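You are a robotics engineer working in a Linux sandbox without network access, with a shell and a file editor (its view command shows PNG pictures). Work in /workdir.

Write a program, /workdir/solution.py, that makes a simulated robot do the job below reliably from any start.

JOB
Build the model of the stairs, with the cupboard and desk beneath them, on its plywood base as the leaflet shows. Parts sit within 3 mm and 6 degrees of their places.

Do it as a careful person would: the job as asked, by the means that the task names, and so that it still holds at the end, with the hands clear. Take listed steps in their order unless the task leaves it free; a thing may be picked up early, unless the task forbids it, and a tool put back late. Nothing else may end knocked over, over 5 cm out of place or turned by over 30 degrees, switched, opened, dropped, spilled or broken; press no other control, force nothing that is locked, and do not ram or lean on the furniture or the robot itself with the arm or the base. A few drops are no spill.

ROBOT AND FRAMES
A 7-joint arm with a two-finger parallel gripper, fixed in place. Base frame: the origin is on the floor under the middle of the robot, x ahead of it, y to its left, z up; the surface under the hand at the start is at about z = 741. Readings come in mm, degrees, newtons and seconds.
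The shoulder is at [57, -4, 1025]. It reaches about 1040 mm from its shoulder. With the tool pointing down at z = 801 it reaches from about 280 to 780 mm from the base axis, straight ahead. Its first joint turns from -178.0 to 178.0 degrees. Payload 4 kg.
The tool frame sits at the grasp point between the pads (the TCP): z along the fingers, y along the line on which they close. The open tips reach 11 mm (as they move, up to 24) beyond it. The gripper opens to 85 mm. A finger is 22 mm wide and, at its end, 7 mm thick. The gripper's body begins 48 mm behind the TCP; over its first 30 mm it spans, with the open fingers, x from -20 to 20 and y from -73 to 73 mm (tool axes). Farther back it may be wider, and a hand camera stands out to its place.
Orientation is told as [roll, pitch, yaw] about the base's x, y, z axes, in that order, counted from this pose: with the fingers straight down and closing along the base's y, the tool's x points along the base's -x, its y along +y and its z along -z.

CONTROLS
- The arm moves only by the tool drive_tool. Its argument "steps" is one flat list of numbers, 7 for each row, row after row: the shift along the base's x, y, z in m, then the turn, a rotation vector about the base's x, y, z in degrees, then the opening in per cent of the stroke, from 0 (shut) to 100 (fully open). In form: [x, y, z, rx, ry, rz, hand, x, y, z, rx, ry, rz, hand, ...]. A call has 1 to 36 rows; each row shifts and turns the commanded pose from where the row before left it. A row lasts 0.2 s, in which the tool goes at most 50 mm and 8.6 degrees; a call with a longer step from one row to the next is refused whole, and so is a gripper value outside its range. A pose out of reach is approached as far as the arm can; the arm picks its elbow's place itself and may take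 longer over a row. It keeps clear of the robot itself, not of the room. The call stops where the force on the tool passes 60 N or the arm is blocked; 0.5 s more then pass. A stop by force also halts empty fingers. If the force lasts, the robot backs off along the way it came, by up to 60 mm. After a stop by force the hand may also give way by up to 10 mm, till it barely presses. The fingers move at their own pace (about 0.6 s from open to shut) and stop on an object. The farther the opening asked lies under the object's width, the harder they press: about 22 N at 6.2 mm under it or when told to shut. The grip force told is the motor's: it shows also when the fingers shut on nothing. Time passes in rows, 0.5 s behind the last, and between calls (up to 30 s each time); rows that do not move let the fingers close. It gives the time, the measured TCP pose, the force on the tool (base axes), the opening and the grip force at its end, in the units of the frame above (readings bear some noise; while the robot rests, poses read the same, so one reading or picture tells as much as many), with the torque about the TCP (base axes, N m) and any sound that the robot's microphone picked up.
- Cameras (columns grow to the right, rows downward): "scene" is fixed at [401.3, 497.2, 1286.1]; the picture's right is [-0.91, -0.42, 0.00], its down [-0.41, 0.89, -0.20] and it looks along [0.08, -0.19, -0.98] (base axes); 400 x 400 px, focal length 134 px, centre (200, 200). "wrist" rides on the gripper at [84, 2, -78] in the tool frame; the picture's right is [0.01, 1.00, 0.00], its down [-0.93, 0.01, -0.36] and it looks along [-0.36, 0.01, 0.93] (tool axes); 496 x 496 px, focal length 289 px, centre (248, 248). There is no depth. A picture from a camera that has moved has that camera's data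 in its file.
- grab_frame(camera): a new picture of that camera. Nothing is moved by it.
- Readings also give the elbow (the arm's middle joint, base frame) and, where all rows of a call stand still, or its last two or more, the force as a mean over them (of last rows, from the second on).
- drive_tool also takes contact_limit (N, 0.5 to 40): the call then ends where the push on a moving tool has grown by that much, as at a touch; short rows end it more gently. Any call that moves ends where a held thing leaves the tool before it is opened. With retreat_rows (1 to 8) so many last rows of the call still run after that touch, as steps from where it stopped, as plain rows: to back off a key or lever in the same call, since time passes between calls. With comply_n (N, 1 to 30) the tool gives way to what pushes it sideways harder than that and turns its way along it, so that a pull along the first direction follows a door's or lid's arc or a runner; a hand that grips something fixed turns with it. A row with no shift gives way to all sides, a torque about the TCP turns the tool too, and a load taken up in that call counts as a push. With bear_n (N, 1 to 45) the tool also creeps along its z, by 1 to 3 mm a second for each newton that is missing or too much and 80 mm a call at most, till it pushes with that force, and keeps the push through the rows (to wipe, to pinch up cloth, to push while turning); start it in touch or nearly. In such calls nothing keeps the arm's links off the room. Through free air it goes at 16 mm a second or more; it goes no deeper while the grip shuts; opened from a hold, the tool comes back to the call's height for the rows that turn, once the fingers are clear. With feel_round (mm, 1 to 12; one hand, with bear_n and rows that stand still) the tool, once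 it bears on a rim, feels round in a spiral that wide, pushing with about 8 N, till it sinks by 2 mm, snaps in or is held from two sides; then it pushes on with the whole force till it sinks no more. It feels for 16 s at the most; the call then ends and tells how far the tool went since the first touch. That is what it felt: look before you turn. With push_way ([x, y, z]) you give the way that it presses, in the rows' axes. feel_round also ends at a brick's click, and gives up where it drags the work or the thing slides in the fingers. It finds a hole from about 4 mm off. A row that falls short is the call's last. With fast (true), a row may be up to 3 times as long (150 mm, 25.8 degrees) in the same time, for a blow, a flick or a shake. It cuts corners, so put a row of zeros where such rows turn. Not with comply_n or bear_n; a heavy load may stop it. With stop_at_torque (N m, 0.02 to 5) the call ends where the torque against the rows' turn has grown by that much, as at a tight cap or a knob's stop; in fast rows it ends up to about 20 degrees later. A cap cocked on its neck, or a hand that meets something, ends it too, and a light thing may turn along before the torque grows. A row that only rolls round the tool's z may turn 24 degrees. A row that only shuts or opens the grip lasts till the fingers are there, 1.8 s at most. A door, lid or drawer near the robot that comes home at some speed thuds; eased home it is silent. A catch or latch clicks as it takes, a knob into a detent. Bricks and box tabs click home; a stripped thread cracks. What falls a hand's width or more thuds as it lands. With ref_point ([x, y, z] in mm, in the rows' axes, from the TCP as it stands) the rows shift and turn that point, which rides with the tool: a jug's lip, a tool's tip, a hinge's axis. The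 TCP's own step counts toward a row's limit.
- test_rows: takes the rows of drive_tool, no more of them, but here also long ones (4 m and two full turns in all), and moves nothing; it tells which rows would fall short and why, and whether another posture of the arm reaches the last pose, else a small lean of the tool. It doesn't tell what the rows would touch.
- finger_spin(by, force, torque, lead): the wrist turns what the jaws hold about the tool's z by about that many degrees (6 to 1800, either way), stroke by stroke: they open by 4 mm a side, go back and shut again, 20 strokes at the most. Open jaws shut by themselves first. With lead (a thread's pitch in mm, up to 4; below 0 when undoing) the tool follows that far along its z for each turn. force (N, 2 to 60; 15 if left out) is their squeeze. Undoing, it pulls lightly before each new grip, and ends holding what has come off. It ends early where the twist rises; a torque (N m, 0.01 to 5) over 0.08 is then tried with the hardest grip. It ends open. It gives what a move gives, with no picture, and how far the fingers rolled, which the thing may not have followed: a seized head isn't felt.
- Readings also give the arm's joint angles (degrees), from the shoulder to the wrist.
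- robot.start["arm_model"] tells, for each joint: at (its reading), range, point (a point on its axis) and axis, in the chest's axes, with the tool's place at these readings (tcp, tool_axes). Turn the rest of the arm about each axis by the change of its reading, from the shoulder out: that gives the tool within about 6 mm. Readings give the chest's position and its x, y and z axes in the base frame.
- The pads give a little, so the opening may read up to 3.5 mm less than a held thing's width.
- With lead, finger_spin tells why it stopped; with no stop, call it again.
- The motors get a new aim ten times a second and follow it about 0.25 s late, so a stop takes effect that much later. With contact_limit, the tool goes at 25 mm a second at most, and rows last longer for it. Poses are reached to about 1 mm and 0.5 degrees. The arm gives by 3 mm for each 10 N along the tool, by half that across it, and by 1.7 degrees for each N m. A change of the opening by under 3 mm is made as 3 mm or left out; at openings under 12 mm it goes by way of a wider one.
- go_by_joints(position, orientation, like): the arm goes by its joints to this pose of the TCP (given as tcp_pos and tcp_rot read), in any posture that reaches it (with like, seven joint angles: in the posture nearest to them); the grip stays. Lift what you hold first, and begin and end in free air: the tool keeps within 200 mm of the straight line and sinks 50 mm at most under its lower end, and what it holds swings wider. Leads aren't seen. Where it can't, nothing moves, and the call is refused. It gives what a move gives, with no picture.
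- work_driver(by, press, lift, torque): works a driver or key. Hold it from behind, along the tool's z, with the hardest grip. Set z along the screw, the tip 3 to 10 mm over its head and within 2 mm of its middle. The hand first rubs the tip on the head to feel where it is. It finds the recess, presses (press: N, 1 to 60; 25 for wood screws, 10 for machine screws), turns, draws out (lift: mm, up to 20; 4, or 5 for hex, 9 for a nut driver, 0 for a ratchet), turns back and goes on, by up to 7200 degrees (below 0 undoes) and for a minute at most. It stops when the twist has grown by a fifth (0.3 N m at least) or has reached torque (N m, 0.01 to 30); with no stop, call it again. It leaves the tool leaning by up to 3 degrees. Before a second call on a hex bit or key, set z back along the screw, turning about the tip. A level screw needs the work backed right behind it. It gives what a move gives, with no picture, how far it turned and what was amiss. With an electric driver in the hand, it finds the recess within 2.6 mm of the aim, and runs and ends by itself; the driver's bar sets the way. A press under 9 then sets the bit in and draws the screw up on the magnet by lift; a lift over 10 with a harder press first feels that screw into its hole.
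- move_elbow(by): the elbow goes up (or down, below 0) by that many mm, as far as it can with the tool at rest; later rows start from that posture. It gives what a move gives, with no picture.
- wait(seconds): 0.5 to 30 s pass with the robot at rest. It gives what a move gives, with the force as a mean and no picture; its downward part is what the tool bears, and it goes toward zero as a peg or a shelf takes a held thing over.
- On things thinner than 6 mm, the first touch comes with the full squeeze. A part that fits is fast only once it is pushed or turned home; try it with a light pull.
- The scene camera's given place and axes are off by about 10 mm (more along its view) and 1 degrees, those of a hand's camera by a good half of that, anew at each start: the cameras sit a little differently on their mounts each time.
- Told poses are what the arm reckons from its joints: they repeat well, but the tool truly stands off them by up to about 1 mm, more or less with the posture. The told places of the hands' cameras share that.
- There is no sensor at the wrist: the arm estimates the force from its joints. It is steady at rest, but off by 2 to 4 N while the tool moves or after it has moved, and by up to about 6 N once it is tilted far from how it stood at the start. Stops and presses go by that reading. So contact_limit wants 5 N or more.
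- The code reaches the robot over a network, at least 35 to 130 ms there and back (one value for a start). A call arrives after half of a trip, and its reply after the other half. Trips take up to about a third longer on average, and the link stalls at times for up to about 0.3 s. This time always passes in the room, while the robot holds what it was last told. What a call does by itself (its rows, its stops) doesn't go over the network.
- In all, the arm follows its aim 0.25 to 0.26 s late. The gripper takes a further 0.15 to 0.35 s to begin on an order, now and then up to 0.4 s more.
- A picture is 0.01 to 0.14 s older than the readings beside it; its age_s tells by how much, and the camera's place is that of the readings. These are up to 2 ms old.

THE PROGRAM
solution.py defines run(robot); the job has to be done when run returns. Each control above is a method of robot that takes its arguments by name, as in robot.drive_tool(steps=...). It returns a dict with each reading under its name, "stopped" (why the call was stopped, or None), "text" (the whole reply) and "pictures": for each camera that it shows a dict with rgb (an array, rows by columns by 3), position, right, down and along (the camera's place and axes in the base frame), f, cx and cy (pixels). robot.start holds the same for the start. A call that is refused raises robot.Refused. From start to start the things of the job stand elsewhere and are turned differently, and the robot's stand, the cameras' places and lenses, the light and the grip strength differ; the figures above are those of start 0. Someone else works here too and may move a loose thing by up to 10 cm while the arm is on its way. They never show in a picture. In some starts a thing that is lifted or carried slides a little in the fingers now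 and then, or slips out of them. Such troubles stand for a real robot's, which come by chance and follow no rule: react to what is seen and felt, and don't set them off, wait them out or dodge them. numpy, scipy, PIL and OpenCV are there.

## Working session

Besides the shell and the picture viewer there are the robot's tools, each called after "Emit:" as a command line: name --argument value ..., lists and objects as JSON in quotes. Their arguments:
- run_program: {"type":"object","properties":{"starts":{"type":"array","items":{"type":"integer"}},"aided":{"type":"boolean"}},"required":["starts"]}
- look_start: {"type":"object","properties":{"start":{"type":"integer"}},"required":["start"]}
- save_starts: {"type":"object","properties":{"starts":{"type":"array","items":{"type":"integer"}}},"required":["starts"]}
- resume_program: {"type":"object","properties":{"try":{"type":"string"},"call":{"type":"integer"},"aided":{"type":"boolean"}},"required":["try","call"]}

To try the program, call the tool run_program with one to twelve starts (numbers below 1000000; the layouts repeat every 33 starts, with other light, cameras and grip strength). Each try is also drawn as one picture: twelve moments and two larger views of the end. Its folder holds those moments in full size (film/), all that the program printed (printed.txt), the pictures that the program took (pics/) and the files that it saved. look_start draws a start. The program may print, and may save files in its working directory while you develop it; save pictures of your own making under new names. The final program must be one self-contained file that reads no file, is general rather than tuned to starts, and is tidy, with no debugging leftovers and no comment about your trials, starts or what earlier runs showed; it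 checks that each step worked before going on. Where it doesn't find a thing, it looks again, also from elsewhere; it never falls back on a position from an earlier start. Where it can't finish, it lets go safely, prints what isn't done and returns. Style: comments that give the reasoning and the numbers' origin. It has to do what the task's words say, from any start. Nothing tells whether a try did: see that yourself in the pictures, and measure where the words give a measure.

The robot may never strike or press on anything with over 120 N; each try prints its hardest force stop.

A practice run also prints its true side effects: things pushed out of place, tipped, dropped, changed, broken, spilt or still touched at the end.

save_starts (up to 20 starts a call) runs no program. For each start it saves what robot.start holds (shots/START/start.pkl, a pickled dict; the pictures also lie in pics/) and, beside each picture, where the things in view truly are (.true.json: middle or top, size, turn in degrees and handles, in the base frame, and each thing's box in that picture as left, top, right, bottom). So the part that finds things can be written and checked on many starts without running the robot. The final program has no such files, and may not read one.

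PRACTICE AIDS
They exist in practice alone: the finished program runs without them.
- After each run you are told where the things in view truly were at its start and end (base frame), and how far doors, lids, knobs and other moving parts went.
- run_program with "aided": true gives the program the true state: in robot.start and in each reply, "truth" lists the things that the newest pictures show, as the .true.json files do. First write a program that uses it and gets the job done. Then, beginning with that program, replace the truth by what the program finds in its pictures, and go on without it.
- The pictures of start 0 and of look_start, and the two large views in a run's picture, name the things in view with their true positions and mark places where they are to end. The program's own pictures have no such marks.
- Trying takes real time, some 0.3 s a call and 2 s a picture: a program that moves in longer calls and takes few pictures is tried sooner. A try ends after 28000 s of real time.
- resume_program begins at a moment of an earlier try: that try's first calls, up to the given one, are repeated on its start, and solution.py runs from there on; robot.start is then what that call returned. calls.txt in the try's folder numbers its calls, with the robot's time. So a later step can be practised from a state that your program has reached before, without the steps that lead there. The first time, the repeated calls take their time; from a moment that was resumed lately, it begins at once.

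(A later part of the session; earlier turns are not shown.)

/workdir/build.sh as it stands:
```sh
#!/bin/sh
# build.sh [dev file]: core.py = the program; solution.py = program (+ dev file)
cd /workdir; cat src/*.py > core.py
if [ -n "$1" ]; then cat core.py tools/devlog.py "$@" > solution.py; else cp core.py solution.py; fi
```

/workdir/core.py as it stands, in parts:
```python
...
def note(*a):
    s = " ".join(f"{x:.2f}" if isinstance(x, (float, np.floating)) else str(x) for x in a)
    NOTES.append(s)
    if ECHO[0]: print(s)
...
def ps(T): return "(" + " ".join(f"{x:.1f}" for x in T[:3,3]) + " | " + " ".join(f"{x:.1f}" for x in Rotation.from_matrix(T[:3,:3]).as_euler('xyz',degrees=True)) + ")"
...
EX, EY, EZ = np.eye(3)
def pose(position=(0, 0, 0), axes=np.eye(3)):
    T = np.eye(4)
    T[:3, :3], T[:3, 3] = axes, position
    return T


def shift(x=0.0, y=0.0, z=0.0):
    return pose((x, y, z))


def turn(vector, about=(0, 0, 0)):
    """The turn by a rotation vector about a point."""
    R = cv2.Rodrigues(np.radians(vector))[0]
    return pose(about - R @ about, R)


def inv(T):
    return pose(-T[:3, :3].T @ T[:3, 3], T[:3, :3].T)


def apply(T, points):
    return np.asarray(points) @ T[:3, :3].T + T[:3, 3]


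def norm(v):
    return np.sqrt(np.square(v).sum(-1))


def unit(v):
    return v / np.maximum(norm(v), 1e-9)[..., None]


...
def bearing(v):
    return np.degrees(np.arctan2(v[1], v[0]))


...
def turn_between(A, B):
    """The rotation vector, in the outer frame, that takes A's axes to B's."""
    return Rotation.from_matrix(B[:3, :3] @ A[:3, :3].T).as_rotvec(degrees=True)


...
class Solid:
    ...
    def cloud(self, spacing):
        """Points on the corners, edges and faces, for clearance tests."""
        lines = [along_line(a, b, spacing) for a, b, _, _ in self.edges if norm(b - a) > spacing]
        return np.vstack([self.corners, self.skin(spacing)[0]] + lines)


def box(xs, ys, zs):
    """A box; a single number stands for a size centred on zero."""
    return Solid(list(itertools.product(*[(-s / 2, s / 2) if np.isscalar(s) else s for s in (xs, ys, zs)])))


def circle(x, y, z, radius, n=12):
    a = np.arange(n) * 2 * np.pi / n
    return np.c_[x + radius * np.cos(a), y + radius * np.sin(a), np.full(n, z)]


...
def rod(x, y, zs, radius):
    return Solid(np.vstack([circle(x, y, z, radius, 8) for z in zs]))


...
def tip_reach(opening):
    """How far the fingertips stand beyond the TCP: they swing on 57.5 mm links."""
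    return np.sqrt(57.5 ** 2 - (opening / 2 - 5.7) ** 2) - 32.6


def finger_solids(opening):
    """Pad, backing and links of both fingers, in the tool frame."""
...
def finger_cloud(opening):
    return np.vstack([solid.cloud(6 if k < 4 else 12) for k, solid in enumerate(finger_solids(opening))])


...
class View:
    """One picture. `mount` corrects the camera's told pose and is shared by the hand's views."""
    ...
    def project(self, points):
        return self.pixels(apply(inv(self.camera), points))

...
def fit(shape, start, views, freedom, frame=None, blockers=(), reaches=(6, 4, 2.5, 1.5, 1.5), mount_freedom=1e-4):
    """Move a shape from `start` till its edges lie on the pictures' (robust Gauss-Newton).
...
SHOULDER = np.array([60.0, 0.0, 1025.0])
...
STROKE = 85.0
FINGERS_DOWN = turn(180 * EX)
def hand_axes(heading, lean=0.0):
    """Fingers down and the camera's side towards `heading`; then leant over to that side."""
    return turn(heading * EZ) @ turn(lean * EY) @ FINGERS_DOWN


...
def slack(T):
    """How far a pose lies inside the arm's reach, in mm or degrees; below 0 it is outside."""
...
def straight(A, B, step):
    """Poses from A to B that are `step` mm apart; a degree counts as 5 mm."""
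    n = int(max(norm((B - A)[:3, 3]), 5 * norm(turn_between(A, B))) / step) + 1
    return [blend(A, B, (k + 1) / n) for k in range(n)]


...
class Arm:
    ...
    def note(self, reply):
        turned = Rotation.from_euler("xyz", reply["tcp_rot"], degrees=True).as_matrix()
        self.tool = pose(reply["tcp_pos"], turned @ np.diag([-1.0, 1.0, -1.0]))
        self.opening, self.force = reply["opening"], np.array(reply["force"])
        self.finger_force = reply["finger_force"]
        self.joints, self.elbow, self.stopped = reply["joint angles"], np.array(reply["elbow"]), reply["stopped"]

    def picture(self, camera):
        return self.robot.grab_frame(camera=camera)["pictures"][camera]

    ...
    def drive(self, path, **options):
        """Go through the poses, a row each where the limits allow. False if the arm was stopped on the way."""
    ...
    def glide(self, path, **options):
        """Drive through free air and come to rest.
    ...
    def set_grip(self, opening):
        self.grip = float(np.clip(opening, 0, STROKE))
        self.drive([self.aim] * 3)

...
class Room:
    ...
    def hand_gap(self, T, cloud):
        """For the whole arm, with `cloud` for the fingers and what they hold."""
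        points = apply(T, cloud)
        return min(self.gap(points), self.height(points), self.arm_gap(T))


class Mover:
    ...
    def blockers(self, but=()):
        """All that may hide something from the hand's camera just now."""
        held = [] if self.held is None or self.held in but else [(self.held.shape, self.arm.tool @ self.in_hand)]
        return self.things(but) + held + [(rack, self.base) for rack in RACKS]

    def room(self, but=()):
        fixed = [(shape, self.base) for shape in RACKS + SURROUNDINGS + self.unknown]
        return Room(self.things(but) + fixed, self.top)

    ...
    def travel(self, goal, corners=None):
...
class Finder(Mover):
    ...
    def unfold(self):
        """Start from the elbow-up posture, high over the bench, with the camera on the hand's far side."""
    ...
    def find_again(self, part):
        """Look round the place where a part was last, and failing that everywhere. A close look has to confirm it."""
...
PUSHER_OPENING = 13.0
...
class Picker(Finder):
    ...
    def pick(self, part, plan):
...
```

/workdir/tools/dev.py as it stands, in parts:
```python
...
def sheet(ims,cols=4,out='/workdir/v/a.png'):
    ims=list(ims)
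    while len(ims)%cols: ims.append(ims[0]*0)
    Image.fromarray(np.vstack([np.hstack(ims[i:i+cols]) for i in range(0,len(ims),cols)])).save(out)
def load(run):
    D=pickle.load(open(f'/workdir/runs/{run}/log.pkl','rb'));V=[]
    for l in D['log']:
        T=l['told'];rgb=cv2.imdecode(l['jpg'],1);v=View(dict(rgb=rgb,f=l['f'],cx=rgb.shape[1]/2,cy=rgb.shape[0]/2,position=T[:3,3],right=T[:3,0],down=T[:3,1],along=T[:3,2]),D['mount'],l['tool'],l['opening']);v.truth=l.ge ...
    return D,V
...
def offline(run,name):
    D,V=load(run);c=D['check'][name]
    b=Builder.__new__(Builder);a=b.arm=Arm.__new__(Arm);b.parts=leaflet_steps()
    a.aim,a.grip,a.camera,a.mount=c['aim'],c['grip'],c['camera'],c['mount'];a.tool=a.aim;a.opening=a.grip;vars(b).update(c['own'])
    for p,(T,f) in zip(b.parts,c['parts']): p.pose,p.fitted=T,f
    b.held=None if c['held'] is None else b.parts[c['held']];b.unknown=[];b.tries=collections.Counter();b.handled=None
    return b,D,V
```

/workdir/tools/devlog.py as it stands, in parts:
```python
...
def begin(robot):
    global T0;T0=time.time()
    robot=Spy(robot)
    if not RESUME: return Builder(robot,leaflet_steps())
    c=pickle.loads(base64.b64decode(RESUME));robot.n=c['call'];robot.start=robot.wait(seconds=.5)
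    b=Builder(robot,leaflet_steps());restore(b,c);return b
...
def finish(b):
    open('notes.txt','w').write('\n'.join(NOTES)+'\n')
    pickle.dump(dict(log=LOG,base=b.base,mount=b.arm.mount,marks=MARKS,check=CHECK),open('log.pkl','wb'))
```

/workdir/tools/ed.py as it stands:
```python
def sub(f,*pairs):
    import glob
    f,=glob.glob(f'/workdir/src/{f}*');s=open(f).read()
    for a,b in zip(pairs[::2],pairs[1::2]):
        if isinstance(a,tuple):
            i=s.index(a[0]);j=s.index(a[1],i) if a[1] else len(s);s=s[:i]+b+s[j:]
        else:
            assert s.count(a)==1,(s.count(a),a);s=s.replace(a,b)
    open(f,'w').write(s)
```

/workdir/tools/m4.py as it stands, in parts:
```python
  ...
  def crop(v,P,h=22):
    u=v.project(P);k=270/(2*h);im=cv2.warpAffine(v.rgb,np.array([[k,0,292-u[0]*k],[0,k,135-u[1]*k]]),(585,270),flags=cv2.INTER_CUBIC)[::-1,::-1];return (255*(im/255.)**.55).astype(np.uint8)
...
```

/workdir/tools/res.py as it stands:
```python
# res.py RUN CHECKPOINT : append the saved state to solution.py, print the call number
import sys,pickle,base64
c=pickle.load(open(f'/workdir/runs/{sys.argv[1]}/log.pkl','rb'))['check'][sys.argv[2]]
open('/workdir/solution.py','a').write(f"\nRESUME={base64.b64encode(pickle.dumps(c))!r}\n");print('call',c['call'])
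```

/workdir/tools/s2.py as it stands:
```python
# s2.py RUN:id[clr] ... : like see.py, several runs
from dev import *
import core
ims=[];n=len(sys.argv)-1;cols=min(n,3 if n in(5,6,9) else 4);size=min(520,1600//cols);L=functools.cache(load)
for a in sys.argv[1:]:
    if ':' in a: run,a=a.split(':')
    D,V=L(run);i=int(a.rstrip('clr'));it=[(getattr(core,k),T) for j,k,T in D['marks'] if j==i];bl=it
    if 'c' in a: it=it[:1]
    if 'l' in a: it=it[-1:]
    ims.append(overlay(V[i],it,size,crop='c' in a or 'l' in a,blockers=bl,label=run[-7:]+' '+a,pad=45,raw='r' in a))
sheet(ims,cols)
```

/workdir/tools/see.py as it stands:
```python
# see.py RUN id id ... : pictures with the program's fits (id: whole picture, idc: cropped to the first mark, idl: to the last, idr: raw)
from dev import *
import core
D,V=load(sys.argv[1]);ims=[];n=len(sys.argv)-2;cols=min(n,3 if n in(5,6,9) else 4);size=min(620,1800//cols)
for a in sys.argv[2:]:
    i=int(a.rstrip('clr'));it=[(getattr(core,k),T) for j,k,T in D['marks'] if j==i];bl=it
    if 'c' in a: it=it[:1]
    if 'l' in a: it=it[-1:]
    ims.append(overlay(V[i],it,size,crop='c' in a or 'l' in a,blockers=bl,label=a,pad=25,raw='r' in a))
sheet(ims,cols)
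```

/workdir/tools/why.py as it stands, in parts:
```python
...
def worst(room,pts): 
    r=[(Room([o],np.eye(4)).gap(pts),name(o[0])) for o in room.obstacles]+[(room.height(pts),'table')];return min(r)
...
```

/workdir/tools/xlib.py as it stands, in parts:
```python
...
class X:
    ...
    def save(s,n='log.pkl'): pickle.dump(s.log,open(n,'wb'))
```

View /workdir/v/a.png

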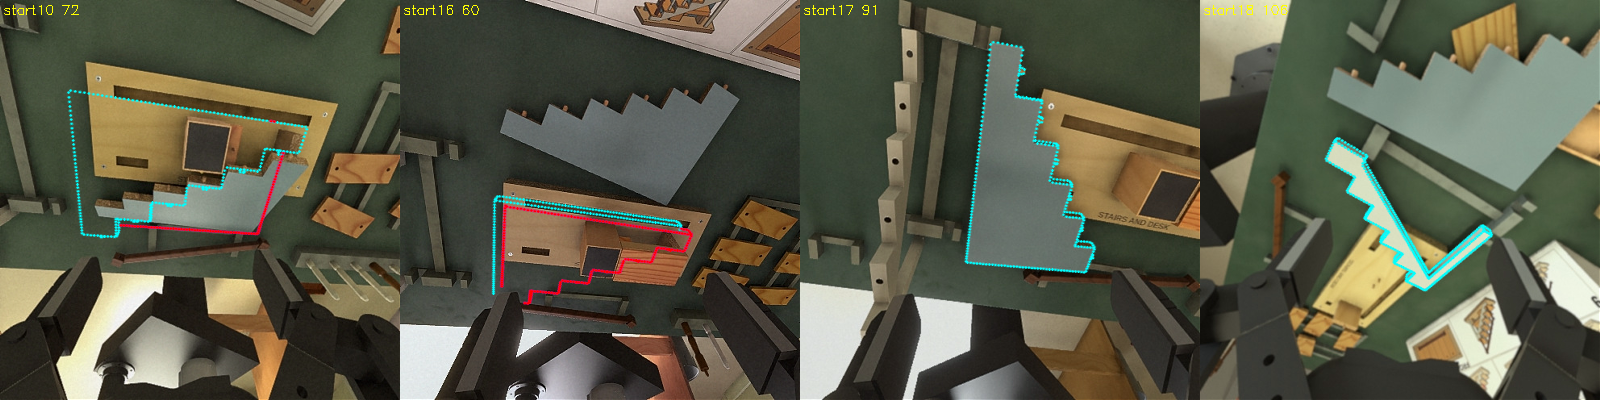

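```bash
cd /workdir/tools; python3 - <<'E'
from ed import sub
sub('60','''        fingers = finger_cloud(round(max(self.arm.opening, self.arm.grip)))''','''        fingers = finger_cloud(round(self.arm.opening))''',
'''room, cloud, camera = self.room(), self.load(), self.arm.camera @ self.arm.mount''','''room, cloud, camera = self.room(), finger_cloud(STROKE), self.arm.camera @ self.arm.mount''',
'''        self.travel(best[1][-1], best[1])
''','''        self.travel(best[1][-1], best[1])
        if self.arm.grip < STROKE:        # open fingers hide least
            self.arm.set_grip(STROKE)
''')
sub('70','        arm.grip = 13.0\n','        arm.set_grip(13)\n','        self.arm.grip = STROKE\n        spots','        spots',
'''"""Open the empty hand and take it straight up, over the height of any loose part."""''','''"""Take the empty hand straight up, over the height of any loose part."""''',
'''arm.aim, 25))
        arm.grip = STROKE
''','''arm.aim, 25))
''')
sub('80','        arm.grip = STROKE\n','','arm.grip = plan.pick.opening','arm.set_grip(plan.pick.opening)','arm.grip = PUSHER_OPENING','arm.set_grip(PUSHER_OPENING)')
E
cat > e5.py <<'E'
def drag(b,p,local,way,dist,press=1.5,opening=13):
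    a=b.arm;room=b.room([p]);pt=apply(p.pose,local);way=b.base[:3,:3]@unit(np.array(way,float));f=finger_cloud(opening)
    top=apply(p.pose,p.shape.cloud);pt[2]=top[norm((top-pt)[:,:2])<16][:,2].max()
    out=np.cross(unit((pt-SHOULDER)*(1,1,0)),EZ)
    for tilt,off,q in itertools.product([out*x for x in(0,8,15,25)]+[v*x for x in(10,20,30,40) for v in circle(0,0,0,1,8)],(0,4,8),(0,180,90,270)):
        T=pose(pt+off*way)@turn(tilt)@hand_axes(bearing(way)+q)@shift(z=-tip_reach(opening));T=shift(z=pt[2]-apply(T,f)[:,2].min())@T
        if all(slack(U)>0 and room.hand_gap(U,f)>0.5 for U in(T,shift(z=25)@T,pose(dist*way)@T)): break
    else: print(p.kind.name,'no way');return
    a.set_grip(opening);b.travel(shift(z=25)@T)
    a.drive(straight(a.aim,shift(z=-6)@T,2),contact_limit=5);z=(a.tool-T)[2,3];f0=a.force
    S=shift(z=-press)@a.aim;a.drive([S,S]+straight(S,pose(dist*way)@S,5));f1=a.force
    a.glide([shift(z=25)@a.aim]);old=p.pose;b.find_again(p)
    print(p.kind.name,'tilt %.0f off %d z %.1f'%(norm(tilt),off,z),f0,f1,'moved',b.base[:3,:3].T@apply(p.pose-old,p.shape.centre),'turn %.0f'%norm(turn_between(old,p.pose)))
def run(robot):
    b=begin(robot);P=b.parts
    for k,*x in VAR:
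        try: drag(b,P[k],*x)
        except Exception: print(traceback.format_exc()[-200:])
    finish(b)
E
python3 - <<'E'
from dev import *
for r,c in (('017_start18','5r2'),('017_start19','14r4')):
    b,D,V=offline(r,c)
    for k,p in enumerate(b.parts):
        if not p.fitted and p.pose is not None: print(k,p.kind.name,ps(inv(b.top)@p.pose))
E
cd ..; ./build.sh tools/e5.py; python3 tools/res.py 017_start18 5r2
```

```text
0 cupboard (-349.0 198.3 0.5 | 0.2 -0.1 -152.0)
2 desk well (-380.0 66.4 -1.1 | -0.0 0.0 -78.7)
3 desk lid (-363.4 -56.8 7.1 | -9.4 -0.5 -129.3)
4 wall string (-275.9 -65.0 23.1 | -90.3 1.0 96.2)
5 open string (-222.6 -40.1 23.4 | 89.7 0.2 89.9)
6 tread (376.6 155.5 -0.4 | 0.0 0.0 74.9)
7 tread (356.2 -14.5 9.6 | 0.0 0.0 102.3)
8 tread (362.1 -97.2 9.1 | 0.0 2.4 80.3)
9 tread (234.9 -84.6 9.5 | -0.1 0.2 90.0)
10 tread (219.8 -24.2 9.8 | -0.1 0.0 87.6)
11 tread (247.1 61.2 9.8 | 0.0 -0.0 97.3)
12 baluster (200.1 -180.0 5.6 | -0.2 0.2 -0.0)
16 newel post (368.0 -180.2 4.3 | -0.1 -0.0 -0.0)
17 newel post (408.1 -180.2 4.3 | -0.1 -0.0 0.0)
18 handrail (-8.8 -180.1 17.1 | -90.1 0.0 -20.9)
2 desk well (-335.6 49.0 -0.7 | -0.3 -0.1 -85.1)
3 desk lid (-429.3 -156.1 7.1 | -11.9 0.0 114.0)
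10 tread (184.8 -119.0 5.9 | 0.0 -17.9 82.8)
11 tread (46.0 -12.4 86.3 | -0.7 8.8 1.3)
14 baluster (119.4 -75.6 4.8 | -103.8 -89.7 107.7)
15 baluster (-38.6 -72.2 5.4 | 90.9 -36.2 -42.2)
16 newel post (246.1 -180.3 4.4 | 0.0 -0.0 0.0)
17 newel post (328.3 -180.2 4.6 | 0.0 -0.0 0.0)
18 handrail (-17.2 -181.0 14.3 | -93.6 1.6 -50.0)
call 273
```

```bash
cd /workdir; echo "VAR=[(6,(0,0,6),(0,1,0),30),(7,(0,0,6),(0,1,0),30),(4,(30,0,60),(0,-1,0),20),(11,(0,0,6),(1,0,0),20,4),(6,(0,0,6),(1,0,0),30,0,0)]" >> solution.py
```

```text
(no output)
```

Emit:
resume_program --try "017_start18" --call 273

```text
start 18: the program ran to its end; ended at 1036 s after 99 calls; force stops 0; side effects: none; picture: runs/018_start18/film.png
truly, at the start (base frame, mm): model cupboard middle [123.0, 871.0, 775.0], turned 166.0 degrees; model desk leg middle [-12.0, 464.0, 774.0], turned -37.0 degrees; model desk well middle [20.0, 791.0, 754.0], turned -120.0 degrees; model desk lid middle [-50.0, 692.0, 750.0], turned -171.0 degrees; wall string middle [45.0, 654.0, 832.0], turned 48.0 degrees; open string middle [86.0, 617.0, 829.0], turned 48.0 degrees; stair tread middle [379.0, 269.0, 760.0], turned 48.0 degrees; newel post middle [415.0, 110.0, 806.0], turned -42.0 degrees; stair tread middle [466.0, 176.0, 760.0], turned 39.0 degrees; baluster middle [355.0, 163.0, 800.0], turned -42.0 degrees; stair tread middle [408.0, 325.0, 760.0], turned 46.0 degrees; baluster middle [324.0, 191.0, 800.0], turned -42.0 degrees; stair tread middle [516.0, 241.0, 760.0], turned 61.0 degrees; baluster middle [385.0, 137.0, 800.0], turned -42.0 degrees; stair tread middle [485.0, 370.0, 760.0], turned 56.0 degrees; baluster middle [290.0, 222.0, 800.0], turned -42.0 degrees
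truly, at the end (base frame, mm): model cupboard middle [123.0, 871.0, 775.0], turned 166.0 degrees; model desk leg middle [326.0, 430.0, 784.0], turned -42.0 degrees; model desk well middle [20.0, 791.0, 754.0], turned -120.0 degrees; model desk lid middle [-59.0, 683.0, 750.0], turned -170.0 degrees; wall string middle [-68.0, 659.0, 770.0], turned 55.0 degrees; open string middle [126.0, 555.0, 771.0], turned 48.0 degrees; stair tread middle [379.0, 269.0, 760.0], turned 48.0 degrees; newel post middle [415.0, 110.0, 806.0], turned -42.0 degrees; stair tread middle [466.0, 176.0, 760.0], turned 39.0 degrees; baluster middle [355.0, 163.0, 800.0], turned -42.0 degrees; stair tread middle [408.0, 325.0, 760.0], turned 46.0 degrees; baluster middle [324.0, 191.0, 800.0], turned -42.0 degrees; stair tread middle [530.0, 256.0, 760.0], turned 61.0 degrees; baluster middle [385.0, 137.0, 800.0], turned -42.0 degrees; stair tread middle [496.0, 361.0, 760.0], turned 56.0 degrees; baluster middle [290.0, 222.0, 800.0], turned -42.0 degrees
tread tilt 0 off 0 z -5.4 [-0.6  1.   1. ] [-2.4 -0.7  2.5] moved [ 80.87 -40.13   0.49] turn 2
tread tilt 0 off 0 z 0.5 [-0.2  1.6  0.8] [-3.3 -1.8  5. ] moved [ 0.46 19.37  0.44] turn 0
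wall string tilt 0 off 0 z 0.4 [-0.5  0.9  1.7] [1.  2.3 2.1] moved [ -0.37 -17.58  -0.16] turn 1
tread tilt 0 off 0 z 0.3 [-0.7  1.7  1.7] [-4.2  5.1  7.1] moved [15.    0.58  0.25] turn 1
tread tilt 0 off 0 z -0.6 [-0.1  1.6  2. ] [-1.4  2.1  0.6] moved [ 0.27 -0.14 -0.06] turn 180
```

```bash
cd /workdir; ./build.sh tools/e5.py; python3 tools/res.py 017_start19 14r4; echo "VAR=[(14,(0,0,45),(0,-1,0),25),(14,(0,0,45),(0,-1,0),20),(15,(0,0,45),(0,-1,0),25,3),(2,(0,0,14),(-1,0,0),30,3,40),(3,(0,0,3),(0,1,0),30,3),(11,(0,-20,6),(0,-1,0),20,3),(10,(0,0,6),(-1,0,0),30,3),(10,(0,0,6),(-1,-1,0),30,3)]" >> solution.py
```

```text
call 620
```

Emit:
resume_program --try "017_start19" --call 620

```text
start 19: the program ran to its end; ended at 2097 s after 139 calls; force stops 0; side effects: none; picture: runs/019_start19/film.png
truly, at the start (base frame, mm): model cupboard middle [219.0, 758.0, 768.0], turned 49.0 degrees; model desk leg middle [251.0, 445.0, 767.0], turned -47.0 degrees; model desk well middle [299.0, 718.0, 747.0], turned 60.0 degrees; model desk lid middle [97.0, 646.0, 743.0], turned 68.0 degrees; wall string middle [284.0, 622.0, 822.0], turned 34.0 degrees; open string middle [361.0, 595.0, 819.0], turned 54.0 degrees; stair tread middle [557.0, 235.0, 750.0], turned 54.0 degrees; newel post middle [604.0, 87.0, 798.0], turned -46.0 degrees; stair tread middle [686.0, 137.0, 753.0], turned 30.0 degrees; baluster middle [576.0, 116.0, 792.0], turned -46.0 degrees; stair tread middle [660.0, 265.0, 753.0], turned 51.0 degrees; baluster middle [515.0, 179.0, 792.0], turned -46.0 degrees; stair tread middle [762.0, 166.0, 753.0], turned 49.0 degrees; baluster middle [632.0, 58.0, 792.0], turned -46.0 degrees; stair tread middle [703.0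, 329.0, 753.0], turned 43.0 degrees; baluster middle [659.0, 30.0, 792.0], turned -46.0 degrees
truly, at the end (base frame, mm): model cupboard middle [500.0, 452.0, 786.0], turned -46.0 degrees; model desk leg middle [566.0, 384.0, 777.0], turned -46.0 degrees; model desk well middle [287.0, 743.0, 747.0], turned 49.0 degrees; model desk lid middle [116.0, 663.0, 743.0], turned 67.0 degrees; wall string middle [527.0, 469.0, 832.0], turned -46.0 degrees; open string middle [469.0, 413.0, 829.0], turned -46.0 degrees; stair tread middle [542.0, 234.0, 749.0], turned 39.0 degrees; newel post middle [604.0, 87.0, 798.0], turned -46.0 degrees; stair tread middle [432.0, 519.0, 782.0], turned -46.0 degrees; baluster middle [453.0, 429.0, 867.0], turned 13.0 degrees; stair tread middle [457.0, 488.0, 808.0], turned -46.0 degrees; baluster middle [377.0, 422.0, 745.0], turned 93.0 degrees; stair tread middle [483.0, 458.0, 834.0], turned -46.0 degrees; baluster middle [427.0, 459.0, 842.0], turned 13.0 degrees; stair tread middle [505.0, 430.0, 859.0], turned -53.0 degrees; baluster middle [487.0, 329.0, 745.0], turned -135.0 degrees
baluster tilt 30 off 4 z -5.2 [-0.7 -0.2 -0.6] [-1.9  1.2 -1.6] moved [ 0.68 -4.59  0.33] turn 4
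baluster tilt 30 off 0 z -4.9 [-0.7 -0.6  2.1] [-1.   0.6 -1.4] moved [  0.23 -11.99  -0.93] turn 3
baluster tilt 20 off 0 z -5.9 [-0.3  0.3  1. ] [ 2.1  5.  -4.2] moved [ 0.12 -2.38  0.07] turn 6
desk well tilt 15 off 0 z 0.1 [-2.   0.   0.8] [-0.3 -0.6  3.3] moved [-28.05   0.33   0.53] turn 0
desk lid tilt 0 off 0 z 0.6 [-2.5  0.   0.9] [-3.7 -1.5  2.9] moved [ 0.35 24.92  0.7 ] turn 1
tread no way
tread tilt 0 off 0 z 0.4 [-1.3  0.4  0.3] [-1.6 -0.4 -0.7] moved [-4.31 -1.13 -0.08] turn 3
tread tilt 0 off 0 z -0.3 [-2.1 -1.4 -0.4] [-0.5 -0.6 -1.5] moved [-0.86 -0.91 -0.01] turn 1
```

```bash
cd /workdir; rm -rf runs/*/pics; head -24 runs/019_start19/notes.txt | cut -c1-200; ls runs/019_start19/film; sed -n '618,680p' runs/019_start19/calls.txt | cut -c1-60 | awk 'NR%4==0'
```

```text
  [621] wait 
 hunt [0, 1, 2] 0.80 (119.8 -80.2 5.1 | 91.3 68.6 -85.3)
 hunt [3, 4, 5] 0.82 (120.1 -80.4 5.5 | 91.2 63.5 -85.4)
 hunt [6, 7, 8] 0.36 (-0.5 -59.9 123.2 | 0.1 88.6 2.3)
 hunt [9, 10, 11] 0.83 (120.3 -93.6 4.1 | -85.1 89.6 97.0)
 hunt [12, 13, 14] 0.86 (-38.9 -74.4 5.5 | 173.3 89.1 41.6)
 hunt [15, 16, 17] 0.86 (-38.5 -74.6 5.4 | 175.8 89.4 44.1)
 hunt [18, 19, 20] 0.88 (-364.1 49.2 -0.3 | -0.1 0.1 94.9)
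 hunt [21, 22, 23] 0.93 (-363.7 49.3 -0.1 | -0.1 -0.1 -85.1)
 hunt [24, 25, 26] 0.90 (-429.5 -131.3 7.7 | -11.4 -0.0 113.4)
 hunt [27, 28, 29] 0.89 (-429.0 -131.2 7.8 | -11.6 -0.1 113.4)
 hunt [30, 31, 32] 0.81 (180.4 -120.0 5.9 | -0.1 17.5 -94.6)
 hunt [33, 34, 35] 0.82 (180.5 -120.2 5.9 | 0.0 17.6 -94.6)
 hunt [36, 37, 38] 0.84 (179.7 -121.0 5.7 | -0.1 16.8 -94.8)
 hunt [39, 40, 41] 0.82 (179.6 -121.1 5.8 | 0.1 -17.1 85.2)
00_0s.png
01_46s.png
02_127s.png
03_212s.png
04_314s.png
05_466s.png
06_720s.png
07_989s.png
08_1245s.png
09_1466s.png
10_1815s.png
11_2097s.png
621 1701.5 s wait
625 1710.9 s drive_tool
629 1720.4 s drive_tool
633 1725.4 s grab_frame
637 1747.2 s drive_tool
641 1757.7 s drive_tool
645 1776.3 s drive_tool
649 1785.0 s drive_tool
653 1794.3 s drive_tool
657 1814.7 s drive_tool
661 1821.2 s drive_tool
665 1837.3 s drive_tool
669 1846.3 s drive_tool
673 1855.7 s drive_tool
677 1868.5 s drive_tool
```

View /workdir/runs/019_start19/film.png

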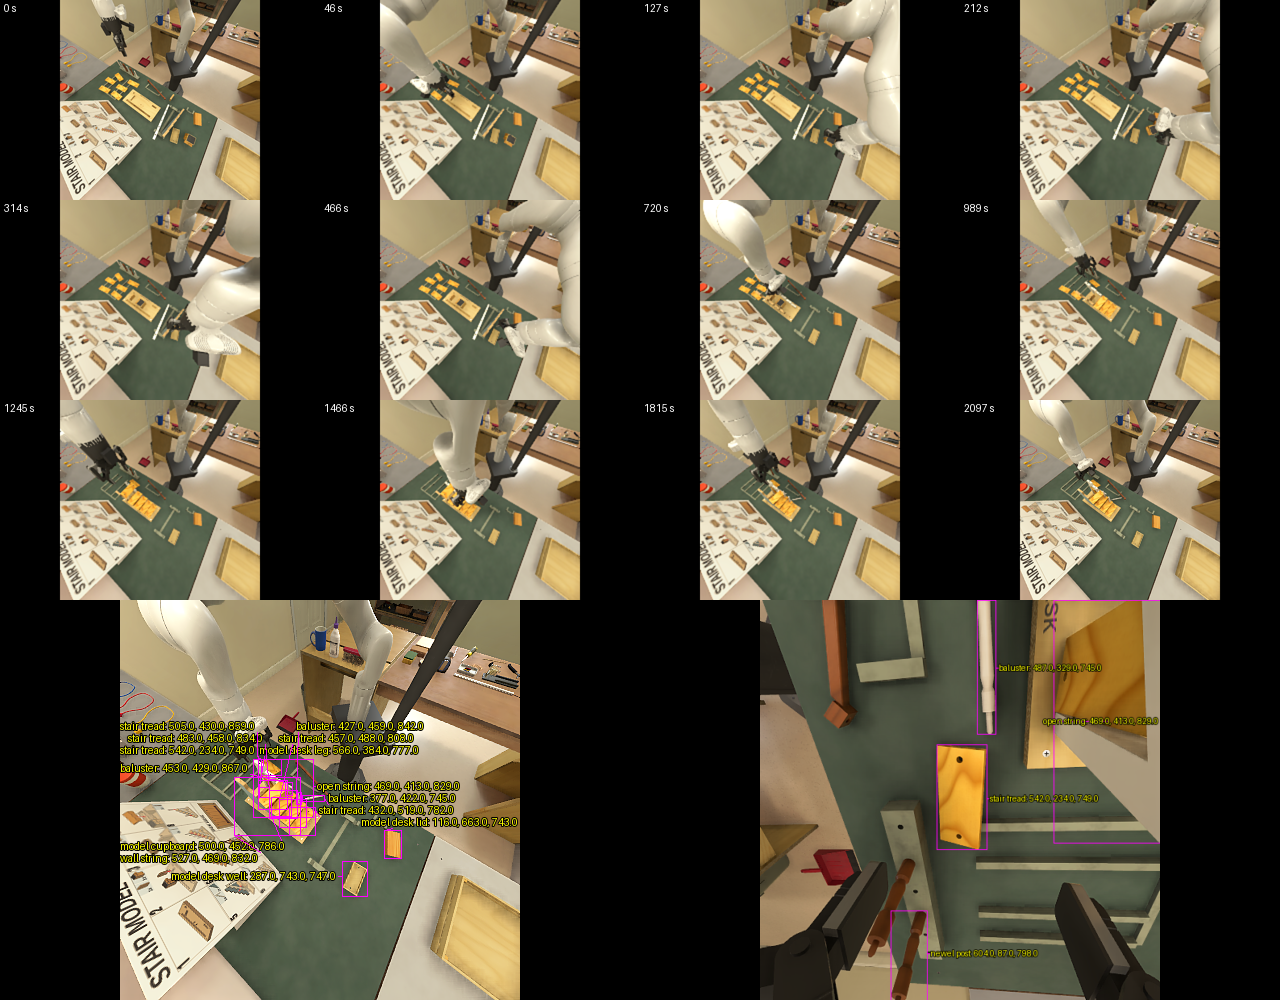

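```bash
cd /workdir/tools; cat > t20.py <<'E'
from why import *
b,D,V=offline('017_start19','14r4');p=b.parts[15];local,way,dist,opening=(0,0,45),(0,-1,0),25,13
b.parts[14].pose=b.base@shift(y=-18)@inv(b.base)@b.parts[14].pose
room=b.room([p]);pt=apply(p.pose,local);way=b.base[:3,:3]@unit(np.array(way,float));f=finger_cloud(opening)
top=apply(p.pose,p.shape.cloud);pt[2]=top[norm((top-pt)[:,:2])<16][:,2].max()
out=np.cross(unit((pt-SHOULDER)*(1,1,0)),EZ)
for tilt,off,q in itertools.product([out*x for x in(0,8,15,25)]+[v*x for x in(10,20,30,40) for v in circle(0,0,0,1,8)],(0,4,8),(0,180,90,270)):
    T=pose(pt+off*way)@turn(tilt)@hand_axes(bearing(way)+q)@shift(z=-tip_reach(opening));T=shift(z=pt[2]-apply(T,f)[:,2].min())@T
    if all(slack(U)>0 and room.hand_gap(U,f)>0.5 for U in(T,shift(z=25)@T,pose(dist*way)@T)): break
print(ps(inv(b.base)@T),q)
S=[box(60, 80, (-80, -62)), rod(0, 0, (-140, -78), 44), rod(0, 0, (-350, -140), 50),box((40, 108), 44, (-125, -68)), box((40, 100), 100, (-180, -120)), box((-74, -40), 46, (-155, -95))]+finger_solids(13)[4:]
for z,d in ((25,0),(0,0),(-9,0),(-9,8),(-9,16),(-9,25)):
    U=shift(z=z)@pose(d*way)@T;print(z,d,'%.1f'%room.hand_gap(U,f),*['%.1f %s'%worst(room,apply(U,s.cloud(2))) for s in S])
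E
python3 t20.py
```

```text
(-62.5 -111.7 21.4 | 165.4 13.8 -91.8) 0
25 0 10.2 20.0 BALUSTER 20.0 BALUSTER 20.0 BALUSTER 20.0 BALUSTER 20.0 BALUSTER 16.3 BALUSTER 20.0 BALUSTER 20.0 BALUSTER
0 0 10.0 20.0 BALUSTER 20.0 BALUSTER 20.0 BALUSTER 20.0 BALUSTER 20.0 BALUSTER 16.3 BALUSTER 20.0 BALUSTER 20.0 BALUSTER
-9 0 1.0 20.0 BALUSTER 20.0 BALUSTER 20.0 BALUSTER 20.0 BALUSTER 20.0 BALUSTER 12.0 TREAD 20.0 BALUSTER 20.0 BALUSTER
-9 8 1.0 20.0 BALUSTER 20.0 BALUSTER 20.0 BALUSTER 20.0 BALUSTER 20.0 BALUSTER 20.0 BALUSTER 20.0 BALUSTER 20.0 BALUSTER
-9 16 1.0 20.0 BALUSTER 20.0 BALUSTER 20.0 BALUSTER 20.0 BALUSTER 20.0 BALUSTER 20.0 BALUSTER 20.0 BALUSTER 18.1 RAIL
-9 25 -1.9 20.0 BALUSTER 20.0 BALUSTER 20.0 BALUSTER 20.0 BALUSTER 20.0 BALUSTER 20.0 BALUSTER 14.2 RAIL 17.5 RAIL
```

```bash
cd /workdir/tools; cat > t21.py <<'E'
from dev import *
b,_,_=offline('017_start19','14r4');D,V=load('019_start19');p=b.parts[5]
for v in V[:21]:
    r=[fit(p.shape,b.base@turn(a*EX,(0,-46,0))@p.place,[v],[.5]*6,blockers=b.blockers([p])) for a in(0,6)];print(v.id,v.log['call'],'%.2f %.2f'%(r[0].support,r[1].support),int(r[0].count),end=' | ')
E
python3 t21.py; python3 - <<'E'
from PIL import Image
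import glob
ims=[]
for s in (0,3,7):
    f=sorted(glob.glob(f'/workdir/shots/{s}/pics/*scene.png'))
    if f: ims.append(Image.open(f[0]))
print(len(ims))
a=[Image.open(f).crop((120,0,400,230)).resize((700,575),Image.LANCZOS) for f in [f'/workdir/runs/019_start19/film/{n}.png' for n in ('00_0s','07_989s','10_1815s','11_2097s')]]
o=Image.new('RGB',(1400,1150))
for i,x in enumerate(a): o.paste(x,(700*(i%2),575*(i//2)))
o.save('/workdir/v/a.png')
E
```

```text
0 631 0.77 0.22 120 | 1 633 0.54 0.31 124 | 2 635 0.41 0.15 160 | 3 638 0.84 0.58 97 | 4 640 0.54 0.17 127 | 5 642 0.40 0.13 76 | 6 652 0.15 0.60 123 | 7 654 0.19 0.75 123 | 8 656 0.16 0.62 96 | 9 658 0.20 0.24 78 | 10 660 0.12 0.69 133 | 11 662 0.21 0.62 93 | 12 672 0.16 0.13 91 | 13 674 0.17 0.59 99 | 14 676 0.18 0.44 159 | 15 678 0.20 0.27 32 | 16 680 0.10 0.07 12 | 17 682 0.32 0.52 111 | 18 691 0.00 0.00 0 | 19 693 0.56 0.52 6 | 20 695 0.43 0.57 7 | 3
```

View /workdir/v/a.png

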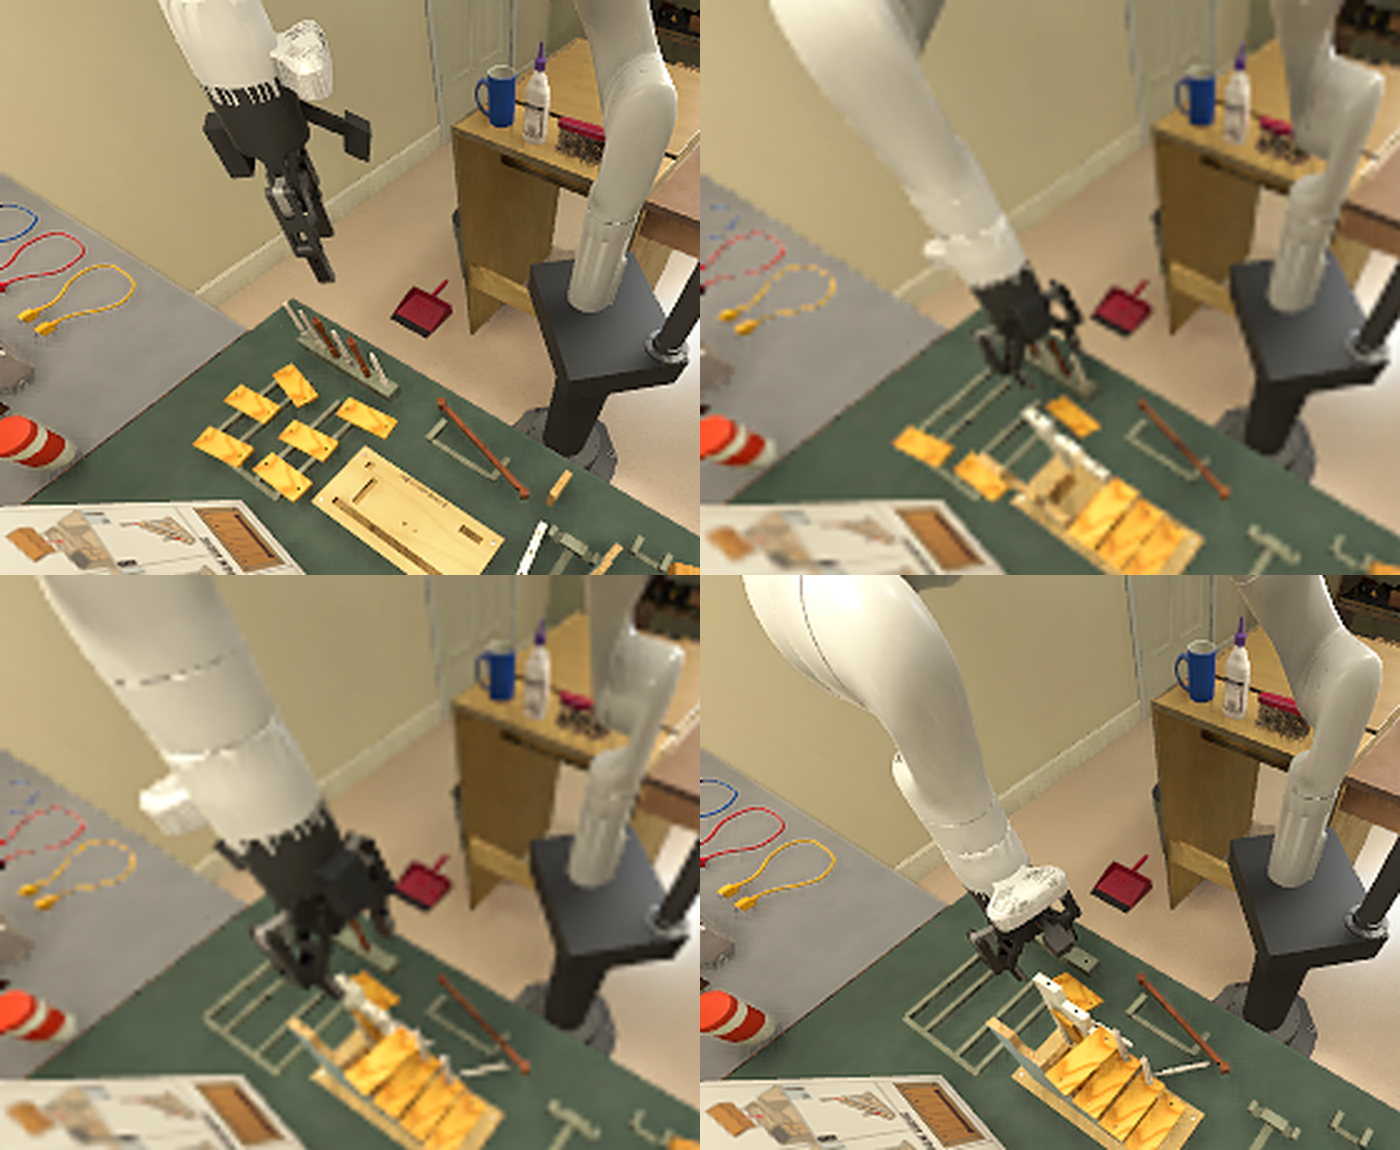

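```bash
cd /workdir/tools; sed -i 's/p=b.parts\[15\];local,way,dist,opening=(0,0,45),(0,-1,0),25,13/p=b.parts[14];local,way,dist,opening=(0,0,45),(0,-1,0),20,13/; s/^b.parts\[14\].pose=.*/p.pose=[T for j,n,T in load("019_start19")[0]["marks"] if j==5][-1]/; s/(-9,16),(-9,25))/(-9,14),(-9,20),(16,20),(40,20),(70,20),(100,20))/' t20.py; python3 t20.py | sed 's/20.0 BALUSTER/-/g'
```

```text
(84.1 -91.9 22.4 | 157.5 20.4 -94.1) 0
25 0 3.7 - - - - - 9.4 OPEN_STRING - 16.2 TREAD
0 0 3.7 - - - - - 9.4 OPEN_STRING - 16.3 TREAD
-9 0 1.0 - - - - - 9.4 OPEN_STRING 15.1 TREAD 18.6 TREAD
-9 8 1.0 - - - - - 16.8 OPEN_STRING 17.5 TREAD -
-9 14 1.0 - - - - - - 19.3 TREAD -
-9 20 1.0 - - - - - - - -
16 20 14.0 - - - - - - - -
40 20 14.0 - - - - - - - -
70 20 14.0 - - - - - - - -
100 20 14.0 - - - - - - - -
```

```bash
cd /workdir/tools; python3 s2.py 017_start19:170 171 019_start19:4r 7r; cat > e7.py <<'E'
# side views of the hand in the scene camera
def run(robot):
    b=begin(robot);a=b.arm;b.unfold();P=[];s=a.picture('scene');c=np.array(s['position'])
    az=bearing(c-SHOULDER);a.set_grip(30)
    for back,drop,spin in ((120,170,90),(120,170,0),(120,170,-90),(120,170,-170),(230,170,-90),(230,170,0)):
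        R=turn(az*EZ)@turn(-80*EY)@turn(spin*EZ)@FINGERS_DOWN
        T=pose(c+drop*np.array(s['along']))@R@shift(z=back)
        e=Rotation.from_matrix(T[:3,:3]@np.diag([-1.,1,-1])).as_euler('xyz',degrees=True)
        try: a.note(a.robot.go_by_joints(position=T[:3,3].tolist(),orientation=e.tolist()))
        except Exception as x: print(x);continue
        P.append((a.picture('scene'),a.tool,a.joints));print(a.joints)
    pickle.dump(P,open('hand.pkl','wb'))
E
cd ..; ./build.sh tools/e7.py
```

```text
(no output)
```

View /workdir/v/a.png

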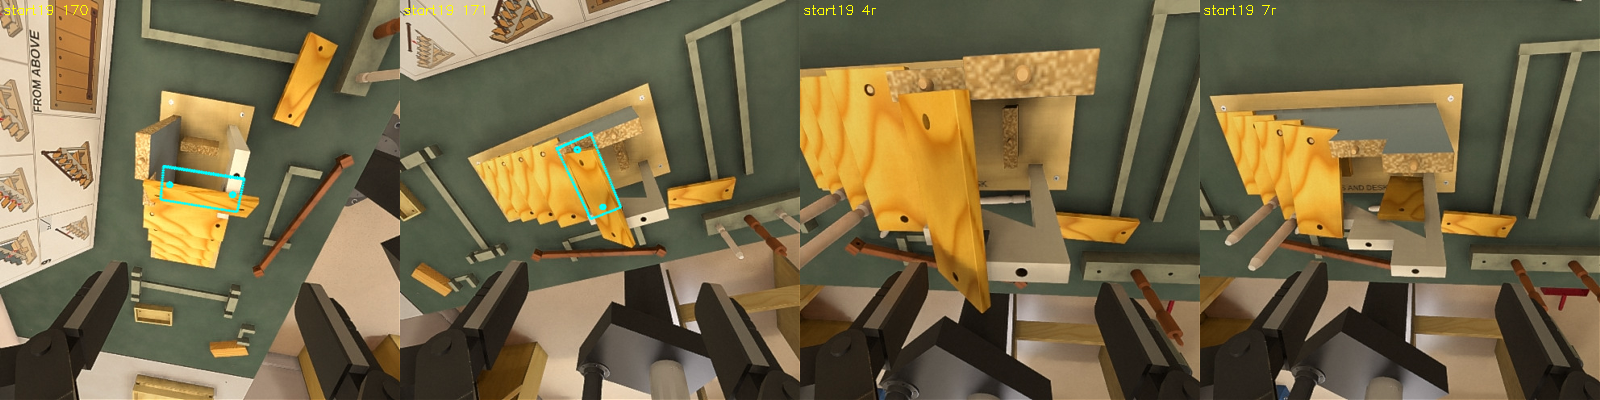

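Emit:
run_program --starts '[0]' --aided true

```text
start 0: the program ran to its end; ended at 44 s after 17 calls; force stops 0; side effects: none; picture: runs/020_start0/film.png
truly, at the start (base frame, mm): model cupboard middle [616.0, 556.0, 769.0], turned -145.0 degrees; model desk leg middle [241.0, 399.0, 768.0], turned -101.0 degrees; model desk well middle [337.0, 642.0, 748.0], turned 43.0 degrees; model desk lid middle [200.0, 604.0, 751.0], turned -174.0 degrees; wall string middle [417.0, 438.0, 824.0], turned -159.0 degrees; open string middle [391.0, 521.0, 820.0], turned -161.0 degrees; stair tread middle [441.0, 13.0, 754.0], turned 1.0 degrees; newel post middle [356.0, 18.0, 799.0], turned -77.0 degrees; stair tread middle [468.0, -158.0, 754.0], turned 13.0 degrees; baluster middle [366.0, -27.0, 793.0], turned -77.0 degrees; stair tread middle [517.0, 19.0, 754.0], turned -5.0 degrees; baluster middle [384.0, -107.0, 793.0], turned -77.0 degrees; stair tread middle [542.0, -120.0, 754.0], turned 20.0 degrees; baluster middle [393.0, -146.0, 793.0], turned -77.0 degrees; stair tread middle [603.0, 46.0, 754.0], turned 9.0 degrees; baluster middle [375.0, -68.0, 793.0], turned -77.0 degrees
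truly, at the end (base frame, mm): model desk leg middle [241.0, 399.0, 768.0], turned -101.0 degrees; model desk well middle [337.0, 642.0, 748.0], turned 43.0 degrees; model desk lid middle [200.0, 604.0, 751.0], turned -174.0 degrees; open string middle [391.0, 521.0, 820.0], turned -161.0 degrees; stair tread middle [441.0, 13.0, 754.0], turned 1.0 degrees; newel post middle [356.0, 18.0, 799.0], turned -77.0 degrees; stair tread middle [468.0, -158.0, 754.0], turned 13.0 degrees; baluster middle [366.0, -27.0, 793.0], turned -77.0 degrees; stair tread middle [517.0, 19.0, 754.0], turned -5.0 degrees; baluster middle [384.0, -107.0, 793.0], turned -77.0 degrees; stair tread middle [542.0, -120.0, 754.0], turned 20.0 degrees; baluster middle [393.0, -146.0, 793.0], turned -77.0 degrees; stair tread middle [603.0, 46.0, 754.0], turned 9.0 degrees; baluster middle [375.0, -68.0, 793.0], turned -77.0 degrees; stair tread middle [745.0, -59.0, 744.0], turned -14.0 degrees; newel post middle [401.0, -186.0, 799.0], turned -77.0 degrees
[74.5, 30.9, 32.9, 113.0, -161.7, 44.2, -117.7]
[98.3, 76.7, 105.0, 113.8, -149.2, 75.8, 78.9]
[94.5, 44.3, 68.1, 113.7, -151.1, 53.9, 32.2]
[80.5, 33.0, 41.8, 113.2, -159.5, 45.7, -24.1]
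[88.8, 58.5, 69.8, 92.9, -151.2, 47.4, 16.3]
[91.8, 79.4, 98.4, 93.1, -153.1, 60.7, 75.4]
```

```bash
cd /workdir/tools; cat > t22.py <<'E'
from dev import *
P=pickle.load(open('../runs/020_start0/hand.pkl','rb'));ims=[]
S=[box(60, 80, (-80, -62)), rod(0, 0, (-140, -78), 44), rod(0, 0, (-350, -140), 50),box((40, 108), 44, (-125, -68)), box((40, 100), 100, (-180, -120)), box((-74, -40), 46, (-155, -95))]+finger_solids(30)
for p,T,j in P:
    v=View(p);k=2;im=cv2.resize(v.rgb[60:340,60:340],None,fx=k,fy=k,interpolation=cv2.INTER_CUBIC)
    for s in S:
        h=cv2.convexHull(((v.project(apply(T,s.corners))-59.5)*k).astype(np.int32));cv2.polylines(im,[h],True,(0,255,255),1)
    ims.append(im)
sheet(ims,3)
E
python3 t22.py
```

```text
(no output)
```

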